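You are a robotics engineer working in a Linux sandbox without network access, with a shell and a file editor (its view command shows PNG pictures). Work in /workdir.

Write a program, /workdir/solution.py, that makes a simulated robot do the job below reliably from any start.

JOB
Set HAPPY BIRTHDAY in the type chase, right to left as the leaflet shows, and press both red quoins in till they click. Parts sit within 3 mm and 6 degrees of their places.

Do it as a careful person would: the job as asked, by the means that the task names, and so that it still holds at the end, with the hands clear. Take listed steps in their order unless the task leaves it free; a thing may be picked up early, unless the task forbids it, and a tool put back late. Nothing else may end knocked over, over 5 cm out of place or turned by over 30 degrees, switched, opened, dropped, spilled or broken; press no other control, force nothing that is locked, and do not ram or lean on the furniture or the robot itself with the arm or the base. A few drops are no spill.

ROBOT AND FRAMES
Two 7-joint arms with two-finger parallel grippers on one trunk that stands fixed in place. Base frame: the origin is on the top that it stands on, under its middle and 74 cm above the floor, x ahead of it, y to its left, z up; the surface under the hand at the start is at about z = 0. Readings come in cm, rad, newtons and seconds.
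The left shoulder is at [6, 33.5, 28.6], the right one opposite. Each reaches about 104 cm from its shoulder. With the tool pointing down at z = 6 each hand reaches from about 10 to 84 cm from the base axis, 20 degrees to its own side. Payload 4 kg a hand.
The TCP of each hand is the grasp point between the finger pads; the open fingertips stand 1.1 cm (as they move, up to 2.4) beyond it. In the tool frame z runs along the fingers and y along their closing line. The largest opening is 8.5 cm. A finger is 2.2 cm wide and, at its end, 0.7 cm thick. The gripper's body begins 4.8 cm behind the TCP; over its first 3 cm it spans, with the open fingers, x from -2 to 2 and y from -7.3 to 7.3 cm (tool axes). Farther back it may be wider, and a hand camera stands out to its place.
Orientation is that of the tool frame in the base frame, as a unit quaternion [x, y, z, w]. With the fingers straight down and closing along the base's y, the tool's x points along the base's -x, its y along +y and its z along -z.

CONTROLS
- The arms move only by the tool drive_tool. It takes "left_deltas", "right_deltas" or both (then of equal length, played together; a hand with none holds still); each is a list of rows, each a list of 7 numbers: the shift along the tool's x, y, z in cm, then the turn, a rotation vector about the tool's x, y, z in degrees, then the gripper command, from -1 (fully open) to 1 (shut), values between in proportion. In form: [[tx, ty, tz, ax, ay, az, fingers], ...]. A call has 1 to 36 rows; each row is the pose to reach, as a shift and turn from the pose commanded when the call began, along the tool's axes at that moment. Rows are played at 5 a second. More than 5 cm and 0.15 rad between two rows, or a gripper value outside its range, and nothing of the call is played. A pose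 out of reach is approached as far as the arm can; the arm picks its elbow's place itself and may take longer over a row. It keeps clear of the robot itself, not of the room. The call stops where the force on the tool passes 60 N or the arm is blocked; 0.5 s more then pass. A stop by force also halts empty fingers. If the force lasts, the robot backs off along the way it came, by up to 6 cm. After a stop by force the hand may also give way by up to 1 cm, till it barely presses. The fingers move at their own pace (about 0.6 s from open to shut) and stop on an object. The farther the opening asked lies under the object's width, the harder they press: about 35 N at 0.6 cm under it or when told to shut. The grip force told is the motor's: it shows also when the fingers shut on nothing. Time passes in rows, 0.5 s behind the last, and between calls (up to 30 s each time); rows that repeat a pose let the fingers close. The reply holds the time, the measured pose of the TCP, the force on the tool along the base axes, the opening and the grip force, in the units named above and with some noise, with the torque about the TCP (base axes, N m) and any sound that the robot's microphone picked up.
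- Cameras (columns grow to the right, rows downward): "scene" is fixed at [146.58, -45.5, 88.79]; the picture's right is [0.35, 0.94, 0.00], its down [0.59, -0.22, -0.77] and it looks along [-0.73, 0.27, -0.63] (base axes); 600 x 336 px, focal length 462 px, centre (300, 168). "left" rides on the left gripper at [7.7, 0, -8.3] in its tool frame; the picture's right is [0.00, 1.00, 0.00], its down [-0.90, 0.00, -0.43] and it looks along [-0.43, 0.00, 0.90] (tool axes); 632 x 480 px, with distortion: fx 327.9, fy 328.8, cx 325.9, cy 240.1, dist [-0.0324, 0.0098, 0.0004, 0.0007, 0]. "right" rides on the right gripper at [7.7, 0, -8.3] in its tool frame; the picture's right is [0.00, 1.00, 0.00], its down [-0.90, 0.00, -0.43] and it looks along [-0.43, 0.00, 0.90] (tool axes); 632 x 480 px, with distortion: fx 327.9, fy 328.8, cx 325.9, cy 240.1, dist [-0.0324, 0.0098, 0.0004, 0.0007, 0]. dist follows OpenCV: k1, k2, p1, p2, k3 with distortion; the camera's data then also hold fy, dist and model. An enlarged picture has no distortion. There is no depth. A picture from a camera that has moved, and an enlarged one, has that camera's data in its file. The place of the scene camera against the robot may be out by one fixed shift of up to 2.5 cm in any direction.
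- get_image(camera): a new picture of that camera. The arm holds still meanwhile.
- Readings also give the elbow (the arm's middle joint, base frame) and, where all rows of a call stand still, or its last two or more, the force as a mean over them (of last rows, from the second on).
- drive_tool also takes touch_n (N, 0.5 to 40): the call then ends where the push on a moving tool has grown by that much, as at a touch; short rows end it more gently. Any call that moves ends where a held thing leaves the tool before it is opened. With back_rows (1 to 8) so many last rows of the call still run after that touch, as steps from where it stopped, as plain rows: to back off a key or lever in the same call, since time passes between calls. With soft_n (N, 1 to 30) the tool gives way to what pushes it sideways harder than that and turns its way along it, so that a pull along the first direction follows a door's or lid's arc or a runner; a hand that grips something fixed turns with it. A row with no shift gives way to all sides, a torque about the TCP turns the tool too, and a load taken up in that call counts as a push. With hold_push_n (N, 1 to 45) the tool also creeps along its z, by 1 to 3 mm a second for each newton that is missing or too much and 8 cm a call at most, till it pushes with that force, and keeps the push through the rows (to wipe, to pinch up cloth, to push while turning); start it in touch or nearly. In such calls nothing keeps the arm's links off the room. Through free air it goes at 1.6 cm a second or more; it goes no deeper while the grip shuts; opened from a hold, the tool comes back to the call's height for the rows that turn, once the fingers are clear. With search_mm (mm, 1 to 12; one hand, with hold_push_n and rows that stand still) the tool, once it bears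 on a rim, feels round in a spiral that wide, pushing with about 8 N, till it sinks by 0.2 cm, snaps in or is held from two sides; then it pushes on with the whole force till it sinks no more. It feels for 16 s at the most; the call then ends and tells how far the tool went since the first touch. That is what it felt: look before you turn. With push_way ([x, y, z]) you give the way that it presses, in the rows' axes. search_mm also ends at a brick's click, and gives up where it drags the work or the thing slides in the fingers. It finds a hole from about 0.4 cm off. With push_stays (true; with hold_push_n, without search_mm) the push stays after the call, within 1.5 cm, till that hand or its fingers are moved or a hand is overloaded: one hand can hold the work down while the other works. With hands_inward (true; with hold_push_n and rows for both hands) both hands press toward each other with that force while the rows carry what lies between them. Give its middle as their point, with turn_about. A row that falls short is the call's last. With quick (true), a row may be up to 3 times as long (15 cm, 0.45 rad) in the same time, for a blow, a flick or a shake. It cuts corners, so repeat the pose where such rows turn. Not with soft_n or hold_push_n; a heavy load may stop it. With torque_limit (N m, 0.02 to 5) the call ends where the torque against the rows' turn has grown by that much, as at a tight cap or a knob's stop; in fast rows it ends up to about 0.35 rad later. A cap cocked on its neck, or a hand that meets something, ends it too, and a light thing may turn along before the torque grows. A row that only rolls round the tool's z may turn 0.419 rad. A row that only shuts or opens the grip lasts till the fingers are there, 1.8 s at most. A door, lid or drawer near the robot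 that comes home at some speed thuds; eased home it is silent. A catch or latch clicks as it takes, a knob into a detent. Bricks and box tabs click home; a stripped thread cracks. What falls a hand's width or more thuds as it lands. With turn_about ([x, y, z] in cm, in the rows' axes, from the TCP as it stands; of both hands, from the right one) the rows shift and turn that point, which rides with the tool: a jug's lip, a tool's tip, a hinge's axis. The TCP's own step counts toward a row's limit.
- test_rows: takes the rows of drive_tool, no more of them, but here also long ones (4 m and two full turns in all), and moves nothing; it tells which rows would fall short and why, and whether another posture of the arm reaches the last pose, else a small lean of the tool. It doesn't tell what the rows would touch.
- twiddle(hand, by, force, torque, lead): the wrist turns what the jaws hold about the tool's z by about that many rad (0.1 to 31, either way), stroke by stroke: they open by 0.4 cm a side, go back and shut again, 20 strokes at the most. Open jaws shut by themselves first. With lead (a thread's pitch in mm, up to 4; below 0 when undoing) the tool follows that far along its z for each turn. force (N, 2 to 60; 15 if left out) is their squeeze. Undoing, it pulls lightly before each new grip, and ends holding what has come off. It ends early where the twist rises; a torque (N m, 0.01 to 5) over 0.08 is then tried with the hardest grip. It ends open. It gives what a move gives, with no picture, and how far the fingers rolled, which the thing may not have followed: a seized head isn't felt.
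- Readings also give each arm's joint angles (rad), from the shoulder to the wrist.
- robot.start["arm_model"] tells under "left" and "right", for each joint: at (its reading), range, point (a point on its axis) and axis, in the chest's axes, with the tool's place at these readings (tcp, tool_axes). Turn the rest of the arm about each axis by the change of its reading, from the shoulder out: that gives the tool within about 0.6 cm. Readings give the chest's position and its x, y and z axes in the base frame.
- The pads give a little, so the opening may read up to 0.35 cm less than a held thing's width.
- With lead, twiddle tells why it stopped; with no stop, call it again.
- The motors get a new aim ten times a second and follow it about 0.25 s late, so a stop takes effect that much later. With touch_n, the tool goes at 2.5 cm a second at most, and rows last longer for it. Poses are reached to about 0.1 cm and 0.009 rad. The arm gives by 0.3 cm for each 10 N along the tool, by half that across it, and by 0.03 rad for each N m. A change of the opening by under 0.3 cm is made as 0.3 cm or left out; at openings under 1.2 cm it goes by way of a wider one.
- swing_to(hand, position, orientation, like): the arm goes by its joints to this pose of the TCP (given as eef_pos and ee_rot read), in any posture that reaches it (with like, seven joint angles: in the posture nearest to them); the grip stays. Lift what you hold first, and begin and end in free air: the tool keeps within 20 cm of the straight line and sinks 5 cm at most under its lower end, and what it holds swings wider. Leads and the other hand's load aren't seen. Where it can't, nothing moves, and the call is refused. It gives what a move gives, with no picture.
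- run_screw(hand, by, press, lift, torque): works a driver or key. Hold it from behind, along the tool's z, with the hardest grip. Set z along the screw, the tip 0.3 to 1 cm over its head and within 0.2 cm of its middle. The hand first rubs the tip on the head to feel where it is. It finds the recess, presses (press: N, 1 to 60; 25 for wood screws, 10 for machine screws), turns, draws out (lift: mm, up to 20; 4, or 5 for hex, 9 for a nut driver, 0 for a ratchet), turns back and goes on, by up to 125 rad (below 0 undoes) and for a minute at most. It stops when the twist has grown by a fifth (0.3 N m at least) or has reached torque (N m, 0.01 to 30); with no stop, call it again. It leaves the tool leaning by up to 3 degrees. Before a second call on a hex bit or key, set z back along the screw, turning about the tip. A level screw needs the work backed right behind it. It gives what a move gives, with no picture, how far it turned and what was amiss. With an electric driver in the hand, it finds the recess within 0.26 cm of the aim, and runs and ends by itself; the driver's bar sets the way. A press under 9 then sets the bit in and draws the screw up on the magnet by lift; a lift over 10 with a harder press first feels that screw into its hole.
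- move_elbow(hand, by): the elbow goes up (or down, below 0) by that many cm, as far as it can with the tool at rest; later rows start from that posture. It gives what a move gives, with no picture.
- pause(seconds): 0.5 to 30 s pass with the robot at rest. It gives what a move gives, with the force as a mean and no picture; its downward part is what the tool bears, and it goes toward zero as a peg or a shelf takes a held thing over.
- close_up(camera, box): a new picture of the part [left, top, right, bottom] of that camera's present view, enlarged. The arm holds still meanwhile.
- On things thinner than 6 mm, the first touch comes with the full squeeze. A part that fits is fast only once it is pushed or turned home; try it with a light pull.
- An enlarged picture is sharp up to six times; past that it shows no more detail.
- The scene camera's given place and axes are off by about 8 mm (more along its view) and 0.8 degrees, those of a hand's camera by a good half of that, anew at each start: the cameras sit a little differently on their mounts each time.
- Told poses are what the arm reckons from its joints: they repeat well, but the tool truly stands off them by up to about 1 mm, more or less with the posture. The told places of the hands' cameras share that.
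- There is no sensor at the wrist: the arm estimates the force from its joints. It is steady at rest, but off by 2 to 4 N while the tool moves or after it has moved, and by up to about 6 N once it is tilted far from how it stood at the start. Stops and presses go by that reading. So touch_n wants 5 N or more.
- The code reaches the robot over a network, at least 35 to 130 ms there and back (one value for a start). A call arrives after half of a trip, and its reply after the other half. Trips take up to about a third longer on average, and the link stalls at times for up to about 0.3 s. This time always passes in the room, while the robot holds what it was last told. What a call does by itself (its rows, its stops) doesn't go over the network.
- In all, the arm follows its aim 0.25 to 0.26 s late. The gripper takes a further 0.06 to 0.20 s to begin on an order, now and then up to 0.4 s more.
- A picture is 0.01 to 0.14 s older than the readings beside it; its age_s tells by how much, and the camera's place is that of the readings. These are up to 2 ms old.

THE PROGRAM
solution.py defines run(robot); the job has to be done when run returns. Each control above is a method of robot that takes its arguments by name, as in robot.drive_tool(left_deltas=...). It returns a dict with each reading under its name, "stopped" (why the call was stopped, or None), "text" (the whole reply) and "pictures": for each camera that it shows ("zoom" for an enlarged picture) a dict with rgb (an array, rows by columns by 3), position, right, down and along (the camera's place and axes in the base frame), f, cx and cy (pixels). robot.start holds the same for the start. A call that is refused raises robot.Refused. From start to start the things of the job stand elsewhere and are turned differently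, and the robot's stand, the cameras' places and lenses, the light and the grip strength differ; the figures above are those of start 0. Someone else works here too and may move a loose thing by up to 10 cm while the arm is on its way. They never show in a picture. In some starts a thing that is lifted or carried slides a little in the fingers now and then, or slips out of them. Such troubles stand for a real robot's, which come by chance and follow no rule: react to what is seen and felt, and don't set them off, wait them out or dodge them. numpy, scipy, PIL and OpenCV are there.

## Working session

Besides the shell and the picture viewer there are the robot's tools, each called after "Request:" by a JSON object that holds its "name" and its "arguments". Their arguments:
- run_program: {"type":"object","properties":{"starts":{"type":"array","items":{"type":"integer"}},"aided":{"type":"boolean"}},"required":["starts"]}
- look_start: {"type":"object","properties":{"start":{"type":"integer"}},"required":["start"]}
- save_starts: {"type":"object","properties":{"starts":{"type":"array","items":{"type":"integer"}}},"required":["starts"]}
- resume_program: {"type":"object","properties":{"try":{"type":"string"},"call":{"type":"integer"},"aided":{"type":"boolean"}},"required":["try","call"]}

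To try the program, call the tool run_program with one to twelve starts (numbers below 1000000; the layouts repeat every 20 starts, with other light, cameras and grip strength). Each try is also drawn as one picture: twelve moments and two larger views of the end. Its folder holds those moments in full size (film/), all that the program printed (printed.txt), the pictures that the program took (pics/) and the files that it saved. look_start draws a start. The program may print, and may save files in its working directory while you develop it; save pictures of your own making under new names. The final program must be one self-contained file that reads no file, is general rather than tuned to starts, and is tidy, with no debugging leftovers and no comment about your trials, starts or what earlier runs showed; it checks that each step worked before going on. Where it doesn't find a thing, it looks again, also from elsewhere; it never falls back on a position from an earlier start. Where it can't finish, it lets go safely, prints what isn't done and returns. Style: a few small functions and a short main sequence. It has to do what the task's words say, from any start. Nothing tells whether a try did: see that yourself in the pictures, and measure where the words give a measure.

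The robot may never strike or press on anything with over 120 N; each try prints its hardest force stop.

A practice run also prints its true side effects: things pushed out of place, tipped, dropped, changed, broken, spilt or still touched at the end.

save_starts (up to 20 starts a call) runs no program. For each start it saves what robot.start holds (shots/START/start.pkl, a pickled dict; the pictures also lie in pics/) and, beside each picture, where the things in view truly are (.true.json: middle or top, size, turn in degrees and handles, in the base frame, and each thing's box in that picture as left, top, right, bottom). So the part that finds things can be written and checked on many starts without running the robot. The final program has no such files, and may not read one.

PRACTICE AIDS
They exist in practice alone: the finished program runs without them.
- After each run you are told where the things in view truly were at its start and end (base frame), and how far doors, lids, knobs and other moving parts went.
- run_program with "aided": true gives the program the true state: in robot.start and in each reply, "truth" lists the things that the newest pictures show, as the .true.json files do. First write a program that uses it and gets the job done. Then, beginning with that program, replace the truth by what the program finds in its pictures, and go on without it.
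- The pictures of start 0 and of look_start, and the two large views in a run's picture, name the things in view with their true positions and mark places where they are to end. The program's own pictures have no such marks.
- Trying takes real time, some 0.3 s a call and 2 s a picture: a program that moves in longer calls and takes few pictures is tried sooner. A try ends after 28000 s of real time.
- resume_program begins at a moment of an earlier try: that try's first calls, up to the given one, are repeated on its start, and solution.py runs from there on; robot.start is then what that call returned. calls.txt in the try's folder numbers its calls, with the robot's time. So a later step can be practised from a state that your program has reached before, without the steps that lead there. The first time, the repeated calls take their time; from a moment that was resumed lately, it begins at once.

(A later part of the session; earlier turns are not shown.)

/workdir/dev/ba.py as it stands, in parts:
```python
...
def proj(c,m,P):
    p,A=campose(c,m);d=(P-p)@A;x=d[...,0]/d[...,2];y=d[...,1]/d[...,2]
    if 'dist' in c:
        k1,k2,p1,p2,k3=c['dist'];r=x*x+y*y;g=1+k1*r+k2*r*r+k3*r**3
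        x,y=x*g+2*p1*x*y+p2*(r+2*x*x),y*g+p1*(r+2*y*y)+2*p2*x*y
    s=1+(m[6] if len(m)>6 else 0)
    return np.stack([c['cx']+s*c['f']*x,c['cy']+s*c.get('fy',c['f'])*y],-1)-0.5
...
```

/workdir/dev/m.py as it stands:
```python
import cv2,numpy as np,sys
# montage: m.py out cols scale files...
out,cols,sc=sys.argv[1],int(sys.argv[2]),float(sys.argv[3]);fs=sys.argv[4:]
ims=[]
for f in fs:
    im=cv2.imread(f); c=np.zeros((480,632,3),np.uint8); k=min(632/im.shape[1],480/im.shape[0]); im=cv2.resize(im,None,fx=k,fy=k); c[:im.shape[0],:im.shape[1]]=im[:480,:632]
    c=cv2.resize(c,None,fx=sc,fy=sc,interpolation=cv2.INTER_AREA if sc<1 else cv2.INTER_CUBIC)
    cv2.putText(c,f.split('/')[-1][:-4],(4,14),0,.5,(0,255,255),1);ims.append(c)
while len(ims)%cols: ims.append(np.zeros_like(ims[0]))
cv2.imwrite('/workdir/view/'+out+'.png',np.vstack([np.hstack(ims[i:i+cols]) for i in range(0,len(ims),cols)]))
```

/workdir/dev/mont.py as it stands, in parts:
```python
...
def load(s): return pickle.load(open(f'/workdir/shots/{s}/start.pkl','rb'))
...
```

View /workdir/start0/pics/000_scene.png

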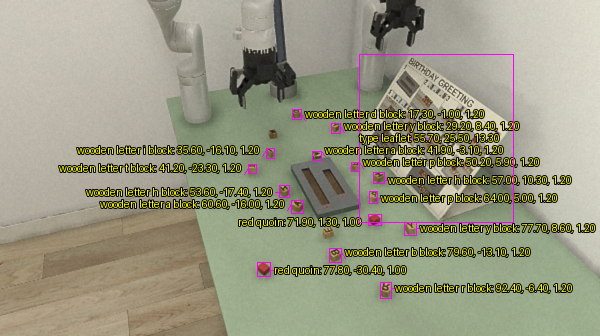

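```bash
cd /workdir && python3 -c "
import pickle,numpy as np,json
np.set_printoptions(precision=3,suppress=True,linewidth=160)
d=pickle.load(open('shots/0/start.pkl','rb'))
for k,v in d.items():
    if k=='pictures':
        for n,c in v.items(): print(n,{a:(b if a!='rgb' else b.shape) for a,b in c.items()})
    else: print(k,v)
"; ls shots/0/pics; head -c 1500 shots/0/pics/*scene*.true.json
```

```text
stopped None
text clock: 0.0
left_eef_pos: [42.06, 18.53, 34.31]
left_ee_rot: [0.0, 1.0, 0.0, 0.0]
left_contact_force: [0.0, 0.0, 0.0]
left_wrist_torque: [0.0, 0.0, 0.0]
left_finger_gap: 8.52
left_gripper_force: 0.1
left_joint angles: [-0.031, 0.223, -0.522, 1.52, 0.112, 1.428, 2.646]
left_elbow: [14.99, 33.9, 69.7]
right_eef_pos: [49.91, -21.56, 28.9]
right_ee_rot: [0.001, 1.0, 0.001, 0.001]
right_contact_force: [0.0, 0.0, 0.0]
right_wrist_torque: [0.0, 0.0, 0.0]
right_finger_gap: 8.52
right_gripper_force: 0.0
right_joint angles: [-0.382, 0.578, -1.082, 1.442, 0.51, 1.422, 2.436]
right_elbow: [26.49, -42.21, 64.11]
chest position: [-0.0, 0.0, 28.59]
chest axes: [[1.0, -0.0002, 0.0], [0.0002, 1.0, 0.0], [0.0, 0.0, 1.0]]
clock 0.0
left_eef_pos [42.06, 18.53, 34.31]
left_ee_rot [0.0, 1.0, 0.0, 0.0]
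left_contact_force [0.0, 0.0, 0.0]
left_wrist_torque [0.0, 0.0, 0.0]
left_finger_gap 8.52
left_gripper_force 0.1
left_joint angles [-0.031, 0.223, -0.522, 1.52, 0.112, 1.428, 2.646]
left_elbow [14.99, 33.9, 69.7]
right_eef_pos [49.91, -21.56, 28.9]
right_ee_rot [0.001, 1.0, 0.001, 0.001]
right_contact_force [0.0, 0.0, 0.0]
right_wrist_torque [0.0, 0.0, 0.0]
right_finger_gap 8.52
right_gripper_force 0.0
right_joint angles [-0.382, 0.578, -1.082, 1.442, 0.51, 1.422, 2.436]
right_elbow [26.49, -42.21, 64.11]
chest position [-0.0, 0.0, 28.59]
chest axes [[1.0, -0.0002, 0.0], [0.0002, 1.0, 0.0], [0.0, 0.0, 1.0]]
scene {'position': array([146.58, -45.5 ,  88.79]), 'right': array([0.349, 0.937, 0.   ]), 'down': array([ 0.592, -0.22 , -0.775]), 'along': array([-0.726,  0.27 , -0.632]), 'f': 461.6, 'cx': 300.0, 'cy': 168.0, 'age_s': 0.013, 'rgb': (336, 600, 3)}
right {'position': array([ 42.3 , -21.52,  37.13]), 'right': array([0.001, 1.   , 0.001]), 'down': array([ 0.902, -0.001,  0.431]), 'along': array([ 0.431,  0.   , -0.902]), 'f': 327.9, 'cx': 325.9, 'cy': 240.1, 'fy': 328.8, 'dist': array([-0.032,  0.01 ,  0.   ,  0.001,  0.   ]), 'model': 'radial', 'age_s': 0.042, 'rgb': (480, 632, 3)}
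left {'position': array([34.35, 18.45, 42.67]), 'right': array([-0.,  1., -0.]), 'down': array([0.903, 0.001, 0.429]), 'along': array([ 0.429, -0.   , -0.903]), 'f': 327.9, 'cx': 325.9, 'cy': 240.1, 'fy': 328.8, 'dist': array([-0.032,  0.01 ,  0.   ,  0.001,  0.   ]), 'model': 'radial', 'age_s': 0.018, 'rgb': (480, 632, 3)}
arm_model {'left': {'at': [-0.03124, 0.2234, -0.52133, 1.52036, 0.1117, 1.42838, 2.6454], 'range': [[-3.05433, 3.05433], [-2.19911, 2.19911], [-3.05433, 3.05433], [0.03491, 2.53073], [-3.05433, 3.05433], [-2.04204, 2.04204], [-3.05433, 3.05433]], 'point': [[6.0, 33.0, -12.83], [5.98, 33.54, 0.0], [10.62, 34.32, 20.52], [14.99, 33.9, 41.1], [32.85, 23.54, 38.2], [42.06, 18.54, 36.69], [42.05, 18.53, 19.94]], 'axis': [[0.0, 0.0, -1.0], [-0.0313, 0.9995, 0.0], [0.2214, 0.0069, 0.9751], [0.4583, 0.8819, -0.1103], [0.8709, -0.4704, -0.1427], [0.4752, 0.8799, 0.0001], [-0.0007, 0.0004, -1.0]], 'slides': [False, False, False, False, False, False, False], 'tcp': [42.04, 18.54, 5.74], 'tool_axes': [[-1.0, -0.0009, 0.0007], [-0.0009, 1.0, 0.0004], [-0.0007, 0.0004, -1.0]]}, 'right': {'at': [-0.38275, 0.57735, -1.0828, 1.44251, 0.50894, 1.42175, 2.43561], 'range': [[-3.05433, 3.05433], [-2.19911, 2.19911], [-3.05433, 3.05433], [0.03491, 2.53073], [-3.05433, 3.05433], [-2.04204, 2.04204], [-3.05433, 3.05433]], 'point': [[6.0, -33.0, -12.83], [5.8, -33.5, 0.0], [16.21, -38.38, 17.63], [26.54, -42.21, 35.57], [41.92, -28.4, 32.82], [49.89, -21.59, 31.27], [49.9, -21.56, 14.52]], 'axis': [[0.0, 0.0, 1.0], [0.3734, 0.9277, 0.0], [-0.5063, 0.2038, -0.8379], [-0.5114, 0.7114, 0.4821], [-0.7534, -0.641, 0.1466], [-0.648, 0.7616, 0.0001], [-0.0013, -0.0013, 1.0]], 'slides': [False, False, False, False, False, False, False], 'tcp': [49.92, -21.54, 0.32], 'tool_axes': [[-1.0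, 0.001, -0.0013], [0.001, 1.0, 0.0013], [0.0013, 0.0013, -1.0]]}}
000_left.json
000_left.png
000_left.true.json
000_right.json
000_right.png
000_right.true.json
000_scene.json
000_scene.png
000_scene.true.json
{"time_s": 0.0, "things": [{"name": "wooden letter h block", "centre": [53.6, -17.4, 1.2], "size": [1.8, 2.4, 2.3], "yaw": 104.0, "tilt": 0, "foot_top_z": [0.0, 2.3], "box": [279, 185, 289, 197]}, {"name": "wooden letter a block", "centre": [60.6, -16.0, 1.2], "size": [2.0, 2.4, 2.3], "yaw": 124.0, "tilt": 0, "foot_top_z": [0.0, 2.3], "box": [291, 200, 303, 213]}, {"name": "wooden letter p block", "centre": [64.0, 5.0, 1.2], "size": [1.6, 2.4, 2.3], "yaw": 53.0, "tilt": 0, "foot_top_z": [0.0, 2.3], "box": [369, 191, 377, 203]}, {"name": "wooden letter p block", "centre": [50.2, 5.9, 1.2], "size": [1.6, 2.4, 2.3], "yaw": -25.0, "tilt": 0, "foot_top_z": [0.0, 2.3], "box": [351, 162, 359, 171]}, {"name": "wooden letter y block", "centre": [77.7, 8.6, 1.2], "size": [2.0, 2.4, 2.3], "yaw": 82.0, "tilt": 0, "foot_top_z": [0.0, 2.3], "box": [404, 222, 416, 235]}, {"name": "wooden letter b block", "centre": [79.6, -13.1, 1.2], "size": [1.8, 2.4, 2.3], "yaw": -168.0, "tilt": 0, "foot_top_z": [0.0, 2.3], "box": [329, 248, 341, 262]}, {"name": "wooden letter i block", "centre": [35.6, -16.1, 1.2], "size": [1.0, 2.4, 2.3], "yaw": 114.0, "tilt": 0, "foot_top_z": [0.0, 2.3], "box": [266, 148, 274, 158]}, {"name": "wooden letter r block", "centre": [92.4, -6.4, 1.2], "size": [1.8, 2.4, 2.3], "yaw": -128.0, "tilt": 0, "foot_top_z": [0.0, 2.3], "box": [380, 282, 391, 298]}, {"name": "wooden letter t block", "centre": [41.2, -23.3, 1.2], "size": [1.7, 2.4, 2.3], "yaw": -17.0, "tilt": 0, "foot_
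```

```bash
cd /workdir && python3 -c "
import json,glob
for s in range(20):
    T={}
    for f in glob.glob(f'shots/{s}/pics/*.true.json'):
        j=json.load(open(f))
        L=j if isinstance(j,list) else j.get('things',j)
        for t in L:
            p=t.get('middle') or t.get('top')
            T[(t['name'],round(p[0]),round(p[1]))]=t
    print(s,len(T),' '.join(f\"{n.replace('wooden letter ','').replace(' block','').replace('red quoin','Q').replace('type leaflet','LEAF')}({x},{y},{t.get('turn',0):.0f})\" for (n,x,y),t in sorted(T.items())))
" 2>&1 | head -60
```

```text
Traceback (most recent call last):
  File "<string>", line 10, in <module>
    T[(t['name'],round(p[0]),round(p[1]))]=t
                       ~^^^
TypeError: 'NoneType' object is not subscriptable
```

```bash
cd /workdir && python3 -c "
import json,glob
for s in range(20):
    T={}
    for f in glob.glob(f'shots/{s}/pics/*.true.json'):
        j=json.load(open(f))
        for t in j['things']:
            p=t['centre']
            T[(t['name'],round(p[0]),round(p[1]))]=t
    print(s,len(T),' '.join(f\"{n.replace('wooden letter ','').replace(' block','').replace('red quoin','Q').replace('type leaflet','LEAF')}({x},{y})\"+(f\"[{t['yaw']:.0f}]\" if 'leaf' in n or 'chase' in n else '') for (n,x,y),t in sorted(T.items())))
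"; python3 -c "
import json
j=json.load(open('/workdir/shots/0/pics/000_left.true.json'))
print([t for t in j['things'] if 'leaf' in t['name'] or 'chase' in t['name']]); print({k:v for k,v in j.items() if k!='things'})"; python3 dev/m.py a 3 0.8 shots/{0,4,19,7,13,9}/pics/000_scene.png
```

```text
0 16 Q(72,1) Q(78,-30) LEAF(56,26)[4] a(42,-3) a(61,-16) b(80,-13) d(17,-1) h(54,-17) h(57,10) i(36,-16) p(50,6) p(64,5) r(92,-6) t(41,-23) y(29,8) y(78,9)
1 16 Q(55,-29) Q(73,-16) LEAF(54,26)[12] a(59,9) a(84,-1) b(80,-18) d(30,-3) h(52,7) h(67,-15) i(28,-18) p(27,8) p(28,17) r(83,6) t(38,2) y(35,-9) y(66,4)
2 16 Q(77,-14) Q(81,-5) LEAF(62,24)[-13] a(46,-24) a(64,6) b(94,1) d(32,-11) h(41,-8) h(59,6) i(48,1) p(17,-14) p(64,-14) r(58,-26) t(46,-19) y(25,0) y(88,4)
3 16 Q(72,4) Q(76,7) LEAF(47,18)[1] a(42,2) a(75,0) b(57,-24) d(57,3) h(58,-19) h(73,-24) i(30,-14) p(15,-13) p(41,-21) r(51,-16) t(65,4) y(40,-12) y(85,3)
4 16 Q(14,-29) Q(14,-16) LEAF(60,-4)[-91] a(11,5) a(40,-28) b(35,-29) d(16,16) h(21,-37) h(44,-16) i(16,27) p(19,-14) p(34,28) r(9,-12) t(35,11) y(18,-10) y(23,12)
5 16 Q(23,-37) Q(28,-29) LEAF(59,-6)[-86] a(30,25) a(42,-4) b(42,-19) d(26,12) h(23,19) h(35,-22) i(34,36) p(34,14) p(38,28) r(12,-18) t(28,32) y(16,-8) y(36,9)
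6 16 Q(72,-28) Q(72,0) LEAF(61,24)[-12] a(57,7) a(80,-6) b(56,-21) d(21,8) h(27,-7) h(87,4) i(37,-19) p(39,-4) p(67,2) r(69,-6) t(48,-18) y(37,4) y(51,2)
7 16 Q(69,-28) Q(72,-5) LEAF(59,22)[-2] a(53,7) a(66,6) b(67,2) d(41,1) h(57,-26) h(87,-9) i(43,-7) p(19,-4) p(59,7) r(77,1) t(36,3) y(26,-7) y(81,-7)
8 16 Q(56,-16) Q(78,-6) LEAF(59,23)[-3] a(20,1) a(73,0) b(78,-13) d(55,8) h(31,-2) h(60,5) i(47,-20) p(35,-12) p(45,7) r(90,-5) t(29,3) y(32,17) y(69,6)
9 16 Q(64,-15) Q(80,-2) LEAF(43,21)[7] a(34,2) a(41,-18) b(72,2) d(35,-10) h(39,-9) h(88,-22) i(18,-14) p(52,-21) p(58,-23) r(86,-6) t(23,0) y(33,-17) y(40,0)
10 16 Q(70,6) Q(78,-7) LEAF(63,21)[-3] a(32,-4) a(78,-28) b(68,-11) d(38,4) h(30,9) h(57,7) i(42,-23) p(22,-14) p(63,4) r(70,-1) t(54,-22) y(22,2) y(85,-6)
11 16 Q(18,-30) Q(36,-24) LEAF(57,1)[-78] a(12,5) a(42,-30) b(31,-43) d(19,-1) h(14,-5) h(21,-12) i(36,29) p(22,13) p(39,22) r(32,-21) t(28,14) y(16,-24) y(25,35)
12 16 Q(59,-15) Q(84,-13) LEAF(59,22)[-3] a(36,-10) a(47,2) b(63,-30) d(45,-26) h(42,-12) h(55,4) i(39,-3) p(23,-5) p(24,6) r(87,11) t(34,-20) y(31,-6) y(78,4)
13 16 Q(19,-24) Q(40,-19) LEAF(61,-2)[-98] a(11,3) a(28,-22) b(30,-36) d(18,-17) h(29,10) h(33,24) i(39,18) p(9,15) p(13,-5) r(40,-25) t(27,34) y(37,7) y(44,-5)
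14 16 Q(61,7) Q(62,-22) LEAF(60,22)[0] a(38,-4) a(72,-19) b(78,-12) d(70,0) e(72,-12) h(42,3) h(62,-17) p(54,8) p(66,7) r(86,-8) t(50,-24) y(31,5) y(38,-14)
15 16 Q(73,1) Q(82,-20) LEAF(51,23)[0] a(22,13) a(86,-12) b(50,-14) d(56,3) h(47,-23) h(74,-4) i(55,-20) p(34,0) p(50,7) r(68,7) t(32,-19) y(27,-1) y(76,14)
16 16 Q(10,-22) Q(28,-13) LEAF(57,4)[-83] a(21,20) a(28,-21) d(19,13) e(23,-17) h(15,-31) h(40,-12) i(28,32) p(12,25) p(18,-8) r(28,-32) t(30,25) y(32,14) y(49,-24)
17 16 Q(75,-22) Q(77,-15) LEAF(48,23)[4] a(31,-23) a(52,4) b(62,6) d(35,-12) h(48,-16) h(72,7) i(49,8) p(41,-4) p(57,9) r(87,-11) t(44,2) y(22,-16) y(77,-7)
18 16 Q(76,-4) Q(77,-9) LEAF(56,21)[0] a(29,-2) a(47,-24) b(83,-2) d(15,13) h(55,2) h(68,-14) i(22,-11) p(23,9) p(47,-18) r(70,-26) t(38,7) y(39,-8) y(87,3)
19 16 Q(39,2) Q(42,16) a(43,-3) a(66,26) b(40,7) d(74,18) e(38,12) h(28,-2) h(56,-3) i(62,-4) p(67,-10) p(79,4) r(33,-6) t(74,4) y(50,22) y(78,-8)
[{'name': 'type leaflet', 'centre': [55.7, 25.5, 13.3], 'size': [42.0, 19.3, 26.5], 'yaw': 4.0, 'tilt': 0, 'foot_top_z': [0.0, 26.5], 'box': [289, 80, 562, 491]}]
{'time_s': 0.0}
```

View /workdir/view/a.png

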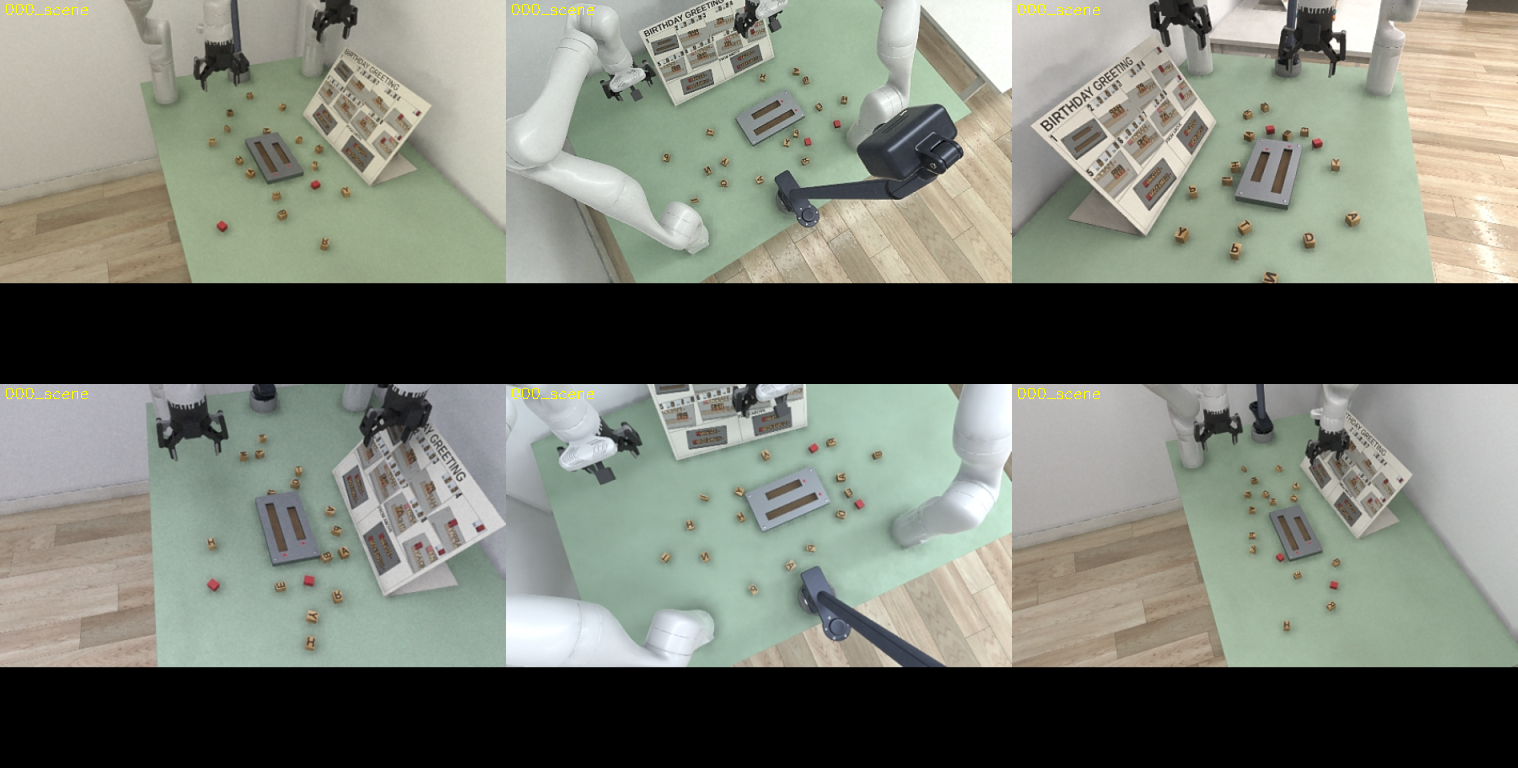

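```bash
cd /workdir && python3 dev/m.py a 3 0.9 shots/{0,4,19}/pics/000_left.png shots/{0,4,19}/pics/000_right.png; ls runs/012_start20/pics | head -50; ls runs/011_start20/pics; cat dev/e6.py; cat dev/e4.py
```

```text
000_left.json
000_left.png
000_right.json
000_right.png
000_scene.json
000_scene.png
017_zoom.json
017_zoom.png
034_zoom.json
034_zoom.png
052_zoom.json
052_zoom.png
069_zoom.json
069_zoom.png
087_zoom.json
087_zoom.png
109_zoom.json
109_zoom.png
113_zoom.json
113_zoom.png
132_right.json
132_right.png
133_zoom.json
133_zoom.png
000_left.json
000_left.png
000_right.json
000_right.png
000_scene.json
000_scene.png
def run(robot):
    a=Arm(robot,'right');Y=-3.28;end=55.09+5.625
    def u(t):return np.array([np.cos(np.radians(t)),np.sin(np.radians(t)),0])
    # name,x,y,yaw,w, tool yaw at pick, tool yaw at place
    for n,x,y,t,w,pk,pl in [('H',53.6,-17.4,104,1.8,-76,-180),('A',41.9,-3.1,-6,2.,-6,0),('P',64,5,53,1.6,-127,-180),('P',50.2,5.9,-25,1.6,-25,0),('Y',29.2,8.4,34,2,-146,-180),('Q',77.8,-30.4,-63,2,-63,0)]:
        off=1.1-w/2+.15;P=np.array([x,y,3.55])-u(t)*off
        def turn(t1,p):
            t0=a.yaw;k=int(abs(t1-t0)//100)+1
            for i in range(1,k+1):a.go(a.cp+(np.array(p)-a.cp)/(k+1-i),down(t0+(t1-t0)*i/k),verbose=False)
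            a.yaw=t1
        if n=='H':a.yaw=0
        a.grip=G(4);turn(pk,P+[0,0,5]);a.go(P,verbose=False);a.go(P,grip=1,hold=4,verbose=False);a.go(P+[0,0,5],verbose=False)
        X=end-w/2-off;back=.5 if n!='Q' else .1
        turn(pl,[X-back,Y,8]);a.go([X-back,Y,5.7],hold=1,verbose=False)
        for dy in(0,.1,-.1,.2,-.2):
            a.go([X-back,Y+dy,5.7],verbose=False)
            r=a.go([X-back,Y+dy,4.],step=.25,touch_n=6,verbose=False);print(n,dy,a.p,a.gap,extra(r))
            if a.p[2]<4.7 or n=='Q' and a.p[2]<5.2:break
            a.go([X-back,Y+dy,5.7],verbose=False)
        if n!='Q':
            z=a.p[2]+.1
            r=a.go([X-back,a.cp[1],z],verbose=False)
            r=a.go([X+.5,a.cp[1],z],step=.1,touch_n=6,verbose=False);print('  slid',a.p,'expected',X,a.F,extra(r))
        else: a.zoom([200,200,450,390])
        a.go(a.cp,grip=G(3.4),hold=2,verbose=False);a.go(a.cp+[0,0,4],verbose=False);end-=w
        a.zoom([200,130,450,320])
    P=np.array([end+1-.3,Y,8.]);a.go(P,grip=1,hold=3)
    r=a.go(P-[0,0,3],step=.25,touch_n=6)
    for k in range(12):
        r=a.go(a.cp-[0,0,.12],hold=1)
        if a.F[2]>48 or 'click' in r['text']:break
    print(r['text'][-400:],r.keys())
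    a.go(P);a.go([56,-3,14],grip=-1);a.pic();a.zoom([200,130,450,320])
def G(gap): return 1-2*gap/8.52
def run(robot):
    a=Arm(robot,'right')
    def touch(x,y,z0,z1,gap):
        a.go([x,y,z0+3],down(0),grip=G(gap),hold=2,verbose=False);a.go([x,y,z0],down(0),verbose=False);print('F0',a.F)
        r=a.go([x,y,z1],down(0),step=.25,touch_n=6);
        r=robot.pause(seconds=.5);a.read(r);print('   touch',gap,a.p,a.F)
        a.go([x,y,z0+3],down(0),verbose=False)
    touch(47,-19,3.2,1,0);touch(47,-19,3.2,1,2.3);touch(47,-19,3.2,1,4)
    touch(55,-6,5,3,0);touch(55,-3.17,4,2,0)
    # pick H
    a.go([53.6,-17.4,9],down(-76),grip=G(4.5),hold=2)
    a.go([53.6,-17.4,3.6],down(-76));c=a.pic()
    a.go([53.6,-17.4,3.6],down(-76),grip=1,hold=4);c=a.pic()
    a.go([53.6,-17.4,9],down(-76));c=a.pic();a.zoom([230,240,420,385])
    for dy in (0,.04,.08,.12,.16,-.04,-.08,-.12,-.16):
        y=-3.17+dy
        a.go([55,y,6.2],down(0),verbose=False);a.go([55,y,5.8],down(0),verbose=False);a.go([55,y,5.6],down(0),hold=1)
        a.zoom([230,240,420,385])
        r=a.go([55,y,4],down(0),step=.2,touch_n=6);print('   dy',dy, [k for k in r['text'].split('\n') if 'sound' in k or 'hear' in k])
        a.zoom([230,240,420,385])
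        a.go([55,y,6.2],down(0),verbose=False)
    print(r['text'])
```

View /workdir/view/a.png

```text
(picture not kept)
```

```bash
cd /workdir && cat > dev/z.py <<'E'
import pickle,numpy as np
from scipy.spatial.transform import Rotation as Rot
np.set_printoptions(precision=3,suppress=True,linewidth=160)
for s in (0,4,19):
  d=pickle.load(open(f'/workdir/shots/{s}/start.pkl','rb'))
  print(d['chest position'],d['chest axes'])
  for side in('left','right'):
    M=d['arm_model'][side]
    R=np.eye(3);t=np.array(d['chest position']);pts=[];ax=[]
    for a,p,dq in zip(np.array(M['axis']),np.array(M['point']),-np.array(M['at'])):
        pts.append(R@p+t);ax.append(R@a);S=Rot.from_rotvec(a*dq).as_matrix();t=t+R@(p-S@p);R=R@S
    if s==0:print(side,np.c_[pts,ax]);
    print(R@M['tcp']+t,(R@np.array(M['tool_axes']).T).round(2).tolist())
for s in range(20):
  d=pickle.load(open(f'/workdir/shots/{s}/start.pkl','rb'))
  print(s,*[ (d[k+'_eef_pos'],np.round(d[k+'_joint angles'],1).tolist(),round(d[k+'_elbow'][1])) for k in('left','right')])
E
python3 dev/z.py; python3 dev/ba.py | tail -24
```

```text
[-0.0, 0.0, 28.59] [[1.0, -0.0002, 0.0], [0.0002, 1.0, 0.0], [0.0, 0.0, 1.0]]
left [[  6.     33.     15.76    0.      0.     -1.   ]
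 [  5.997  33.54   28.59   -0.      1.      0.   ]
 [  5.997  34.175  49.633  -0.     -0.      1.   ]
 [  6.003  33.536  70.666  -0.      1.      0.   ]
 [  5.998  32.904  91.507   0.     -0.      1.   ]
 [  5.998  32.882 102.095  -0.      1.     -0.   ]
 [  5.988  32.868 118.845   0.     -0.      1.   ]]
[  5.989  32.863 133.045] [[-1.0, 0.0, 0.0], [-0.0, -1.0, -0.0], [0.0, -0.0, 1.0]]
right [[  6.    -33.     15.76    0.      0.      1.   ]
 [  6.001 -33.539  28.59   -0.      1.      0.   ]
 [  5.997 -34.179  49.628   0.      0.     -1.   ]
 [  6.001 -33.538  70.671   0.      1.      0.   ]
 [  5.998 -32.906  91.514   0.      0.     -1.   ]
 [  5.993 -32.884 102.111   0.      1.     -0.   ]
 [  5.997 -32.869 118.861  -0.     -0.     -1.   ]]
[  5.999 -32.87  133.061] [[-1.0, -0.0, 0.0], [0.0, -1.0, 0.0], [0.0, 0.0, 1.0]]
[-0.01, -0.0, 28.6] [[1.0, 0.0, 0.0], [0.0, 1.0, 0.0], [0.0, 0.0, 1.0]]
[  6.001  32.871 133.066] [[-1.0, 0.0, -0.0], [-0.0, -1.0, 0.0], [-0.0, 0.0, 1.0]]
[  5.992 -32.872 133.062] [[-1.0, -0.0, -0.0], [0.0, -1.0, -0.0], [-0.0, -0.0, 1.0]]
[0.01, 0.0, 28.59] [[1.0, 0.0, 0.0], [0.0, 1.0, 0.0], [0.0, 0.0, 1.0]]
[  6.008  32.864 133.057] [[-1.0, -0.0, 0.0], [0.0, -1.0, -0.0], [0.0, -0.0, 1.0]]
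[  6.017 -32.86  133.058] [[-1.0, -0.0, -0.0], [0.0, -1.0, 0.0], [-0.0, 0.0, 1.0]]
0 ([42.06, 18.53, 34.31], [-0.0, 0.2, -0.5, 1.5, 0.1, 1.4, 2.6], 34) ([49.91, -21.56, 28.9], [-0.4, 0.6, -1.1, 1.4, 0.5, 1.4, 2.4], -42)
1 ([43.97, 13.38, 27.98], [0.0, 0.4, -0.6, 1.6, 0.2, 1.3, 2.4], 33) ([41.45, -19.98, 29.73], [-0.4, 0.3, -1.1, 1.7, 0.3, 1.3, 2.5], -40)
2 ([43.18, 15.83, 24.64], [-0.1, 0.4, -0.8, 1.7, 0.3, 1.2, 2.4], 36) ([49.2, -23.13, 28.41], [-0.4, 0.6, -1.1, 1.5, 0.5, 1.4, 2.4], -43)
3 ([53.7, 8.43, 29.77], [0.2, 0.6, -0.5, 1.1, 0.3, 1.5, 2.5], 29) ([45.69, -41.06, 29.64], [0.5, 0.3, 1.0, 1.6, -0.3, 1.3, -2.6], -26)
4 ([47.46, 26.48, 26.67], [-0.6, 0.6, -1.2, 1.6, 0.5, 1.3, 2.5], 46) ([43.96, -13.67, 32.52], [-0.0, 0.4, -0.7, 1.4, 0.2, 1.4, 2.4], -34)
5 ([50.79, 40.98, 30.26], [0.4, 0.4, 0.9, 1.5, -0.4, 1.4, -2.6], 26) ([45.7, -5.55, 26.17], [0.4, 0.5, -0.4, 1.4, 0.2, 1.3, 2.4], -27)
6 ([42.94, 16.44, 27.63], [-0.1, 0.3, -0.7, 1.6, 0.2, 1.2, 2.5], 35) ([47.26, -26.72, 32.78], [-0.6, 0.6, -1.3, 1.5, 0.6, 1.5, 2.5], -47)
7 ([51.58, 17.18, 23.96], [-0.1, 0.6, -0.7, 1.5, 0.4, 1.3, 2.5], 36) ([47.42, -26.54, 24.51], [-0.5, 0.5, -0.9, 1.7, 0.4, 1.2, 2.6], -42)
8 ([40.84, 21.12, 34.34], [0.1, 0.2, -0.3, 1.6, 0.0, 1.4, 2.8], 33) ([42.05, -18.65, 31.47], [-0.3, 0.3, -0.8, 1.6, 0.2, 1.4, 2.5], -37)
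9 ([45.41, 7.1, 23.92], [0.3, 0.5, -0.4, 1.5, 0.2, 1.2, 2.4], 27) ([37.4, -26.75, 33.18], [2.1, -0.6, 1.3, 1.8, 0.5, 1.5, 2.3], -51)
10 ([44.11, 13.25, 32.48], [0.2, 0.3, -0.4, 1.4, 0.1, 1.4, 2.5], 32) ([48.49, -24.62, 27.61], [-0.5, 0.6, -1.2, 1.5, 0.5, 1.4, 2.4], -45)
11 ([43.24, 47.66, 31.45], [0.3, 0.3, 0.8, 1.6, -0.2, 1.4, -2.5], 31) ([37.64, 1.01, 25.06], [0.8, 0.4, -0.1, 1.5, 0.0, 1.2, 2.3], -21)
12 ([44.64, 10.98, 26.71], [0.1, 0.4, -0.6, 1.5, 0.2, 1.3, 2.4], 31) ([47.69, -25.97, 26.04], [-0.5, 0.5, -0.9, 1.6, 0.4, 1.3, 2.6], -42)
13 ([44.4, 31.41, 29.97], [-0.9, 0.5, -1.4, 1.6, 0.5, 1.4, 2.6], 49) ([45.79, -4.35, 25.68], [0.5, 0.5, -0.3, 1.4, 0.1, 1.3, 2.4], -25)
14 ([51.81, 16.43, 24.35], [-0.1, 0.6, -0.7, 1.4, 0.4, 1.3, 2.5], 36) ([52.77, -23.37, 27.33], [-0.3, 0.6, -0.9, 1.4, 0.5, 1.4, 2.6], -41)
15 ([44.52, 11.32, 26.63], [0.1, 0.4, -0.5, 1.5, 0.2, 1.3, 2.4], 31) ([46.65, -27.87, 34.25], [-0.7, 0.5, -1.4, 1.4, 0.5, 1.6, 2.5], -47)
16 ([43.1, 16.0, 30.51], [-0.0, 0.3, -0.6, 1.6, 0.2, 1.3, 2.5], 34) ([47.9, -25.67, 34.21], [-0.6, 0.5, -1.3, 1.4, 0.5, 1.6, 2.5], -45)
17 ([44.18, 12.93, 33.07], [0.1, 0.3, -0.5, 1.4, 0.2, 1.4, 2.5], 32) ([47.87, -25.85, 32.71], [-0.6, 0.6, -1.3, 1.4, 0.6, 1.5, 2.5], -46)
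18 ([43.04, 16.12, 28.05], [-0.2, 0.4, -0.8, 1.6, 0.3, 1.3, 2.4], 36) ([48.01, -25.54, 32.41], [-0.6, 0.6, -1.3, 1.4, 0.6, 1.5, 2.4], -46)
19 ([44.24, 12.54, 24.16], [0.2, 0.4, -0.4, 1.6, 0.2, 1.2, 2.5], 31) ([41.64, -19.51, 26.47], [-0.3, 0.3, -0.8, 1.7, 0.2, 1.2, 2.5], -37)
chasez 0.5 m [ 0.129 -0.057  0.179] [-0.112  0.01  -0.854] -0.0 w [55.078 -5.978  1.796  0.003] g [-5.623  5.623  1.573  4.02  -8.078  8.074 -4.018 -1.573 11.     6.3  ] med 0.6 984
chasez 0.3 m [ 0.131 -0.047  0.316] [-0.029 -0.013 -0.73 ] -0.0011 w [55.089 -5.972  1.758  0.001] g [-5.601  5.599  1.569  4.007 -8.045  8.041 -4.001 -1.566 10.954  6.227] med 0.32 1313
chasez 0.2 m [ 0.132 -0.046  0.323] [-0.026 -0.011 -0.766] -0.0011 w [55.09  -5.972  1.761  0.002] g [-5.598  5.597  1.569  4.006 -8.042  8.038 -3.999 -1.565 10.949  6.224] med 0.31 1335
chasez 0.2 m [ 0.133 -0.046  0.323] [-0.025 -0.016 -0.751] -0.0011 w [55.089 -5.972  1.76   0.002] g [-5.599  5.597  1.569  4.006 -8.042  8.038 -3.999 -1.565 10.949  6.224] med 0.31 1336
slots 11.196081707929373 2.4371398186307998 16.080081834314413 2.4347693705952898
[[-0.007  0.027  0.011 -0.015 -0.014 -0.027]
 [ 0.009 -0.009  0.029 -0.057  0.009 -0.018]
 [ 0.002  0.004 -0.02  -0.045  0.013  0.021]
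 [ 0.026  0.     0.004 -0.     0.034  0.013]
 [-0.003  0.009  0.007 -0.007  0.004 -0.004]
 [-0.024 -0.017 -0.02  -0.005  0.074  0.03 ]
 [-0.01  -0.003  0.024  0.009 -0.01   0.014]
 [-0.007 -0.005 -0.004  0.031  0.004 -0.005]
 [ 0.006  0.002 -0.047  0.058 -0.041 -0.014]
 [ 0.007  0.001  0.027  0.037 -0.005 -0.002]
 [ 0.012  0.005 -0.022  0.02  -0.04   0.001]
 [-0.01  -0.012  0.002 -0.027 -0.011 -0.007]]
chase 1.2 m [ 0.073 -0.018  0.054] [-0.081  0.048 -0.243] -0.0 w [55.204 -5.819  1.818 -0.003] g [-5.762  5.519  1.447  3.867 -8.259  7.97  -4.204 -1.731 11.     6.3  ] med 1.49 960
chase 0.8 m [ 0.125 -0.071  0.227] [-0.137  0.019 -0.83 ] -0.0 w [55.081 -5.963  1.789  0.003] g [-5.603  5.603  1.562  3.995 -8.051  8.046 -4.015 -1.582 11.     6.3  ] med 0.67 972
chase 0.5 m [ 0.124 -0.072  0.229] [-0.138  0.021 -0.835] -0.0 w [55.081 -5.974  1.787  0.003] g [-5.603  5.603  1.572  4.006 -8.051  8.046 -4.004 -1.572 11.     6.3  ] med 0.66 979
chase 0.3 m [ 0.148 -0.118  0.757] [-0.07  -0.095 -0.527] 0.0002 w [55.095 -5.953  1.773 -0.003] g [-5.469  5.47   1.54   3.916 -7.858  7.855 -3.905 -1.532 10.709  6.089] med 0.48 1315
chase 0.2 m [ 0.135 -0.406  2.828] [-0.07  -0.104 -0.517] -0.0003 w [55.115 -5.862  1.724 -0.003] g [-4.964  4.964  1.398  3.553 -7.132  7.128 -3.544 -1.39   9.718  5.526] med 0.45 1346
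chase 0.2 m [ 0.14  -0.321  2.235] [-0.068 -0.109 -0.509] -0.0002 w [55.108 -5.888  1.736 -0.003] g [-5.109  5.111  1.439  3.658 -7.341  7.339 -3.648 -1.431 10.005  5.688] med 0.47 1342
slots 10.220043673490617 2.218944836792747 14.679926901376486 2.216913317998979
```

```bash
cd /workdir && cat > dev/lf.py <<'E'
import sys;sys.path.insert(0,'/workdir/dev')
from ba import proj
import pickle,json,numpy as np,cv2
ims=[]
for s,cam in((0,'left'),(0,'scene'),(4,'right'),(7,'scene')):
    d=pickle.load(open(f'/workdir/shots/{s}/start.pkl','rb'));c=d['pictures'][cam]
    t=[t for t in json.load(open(f'/workdir/shots/{s}/pics/000_{cam}.true.json'))['things'] if 'leaf' in t['name']][0]
    a=np.radians(t['yaw']);R=np.array([[np.cos(a),-np.sin(a),0],[np.sin(a),np.cos(a),0],[0,0,1]])
    im=cv2.resize(c['rgb'],None,fx=1.3,fy=1.3,interpolation=cv2.INTER_CUBIC)
    for P,col in(([[-21,-9.65,0],[21,-9.65,0],[21,9.65,26.5],[-21,9.65,26.5]],(255,0,0)),([[-21,-9.65,0],[21,-9.65,0],[21,9.65,0],[-21,9.65,0]],(0,0,255))):
        uv=(proj(c,np.zeros(6),np.array(P)@R.T+[*t['centre'][:2],0])+.5)*1.3
        cv2.polylines(im,[uv.astype(np.int32)],True,col,1)
    o=np.zeros((624,822,3),np.uint8);o[:im.shape[0],:im.shape[1]]=im[:624,:822];ims.append(o)
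cv2.imwrite('/workdir/view/a.png',np.vstack([np.hstack(ims[:2]),np.hstack(ims[2:])])[...,::-1])
E
python3 dev/lf.py
```

```text
(no output)
```

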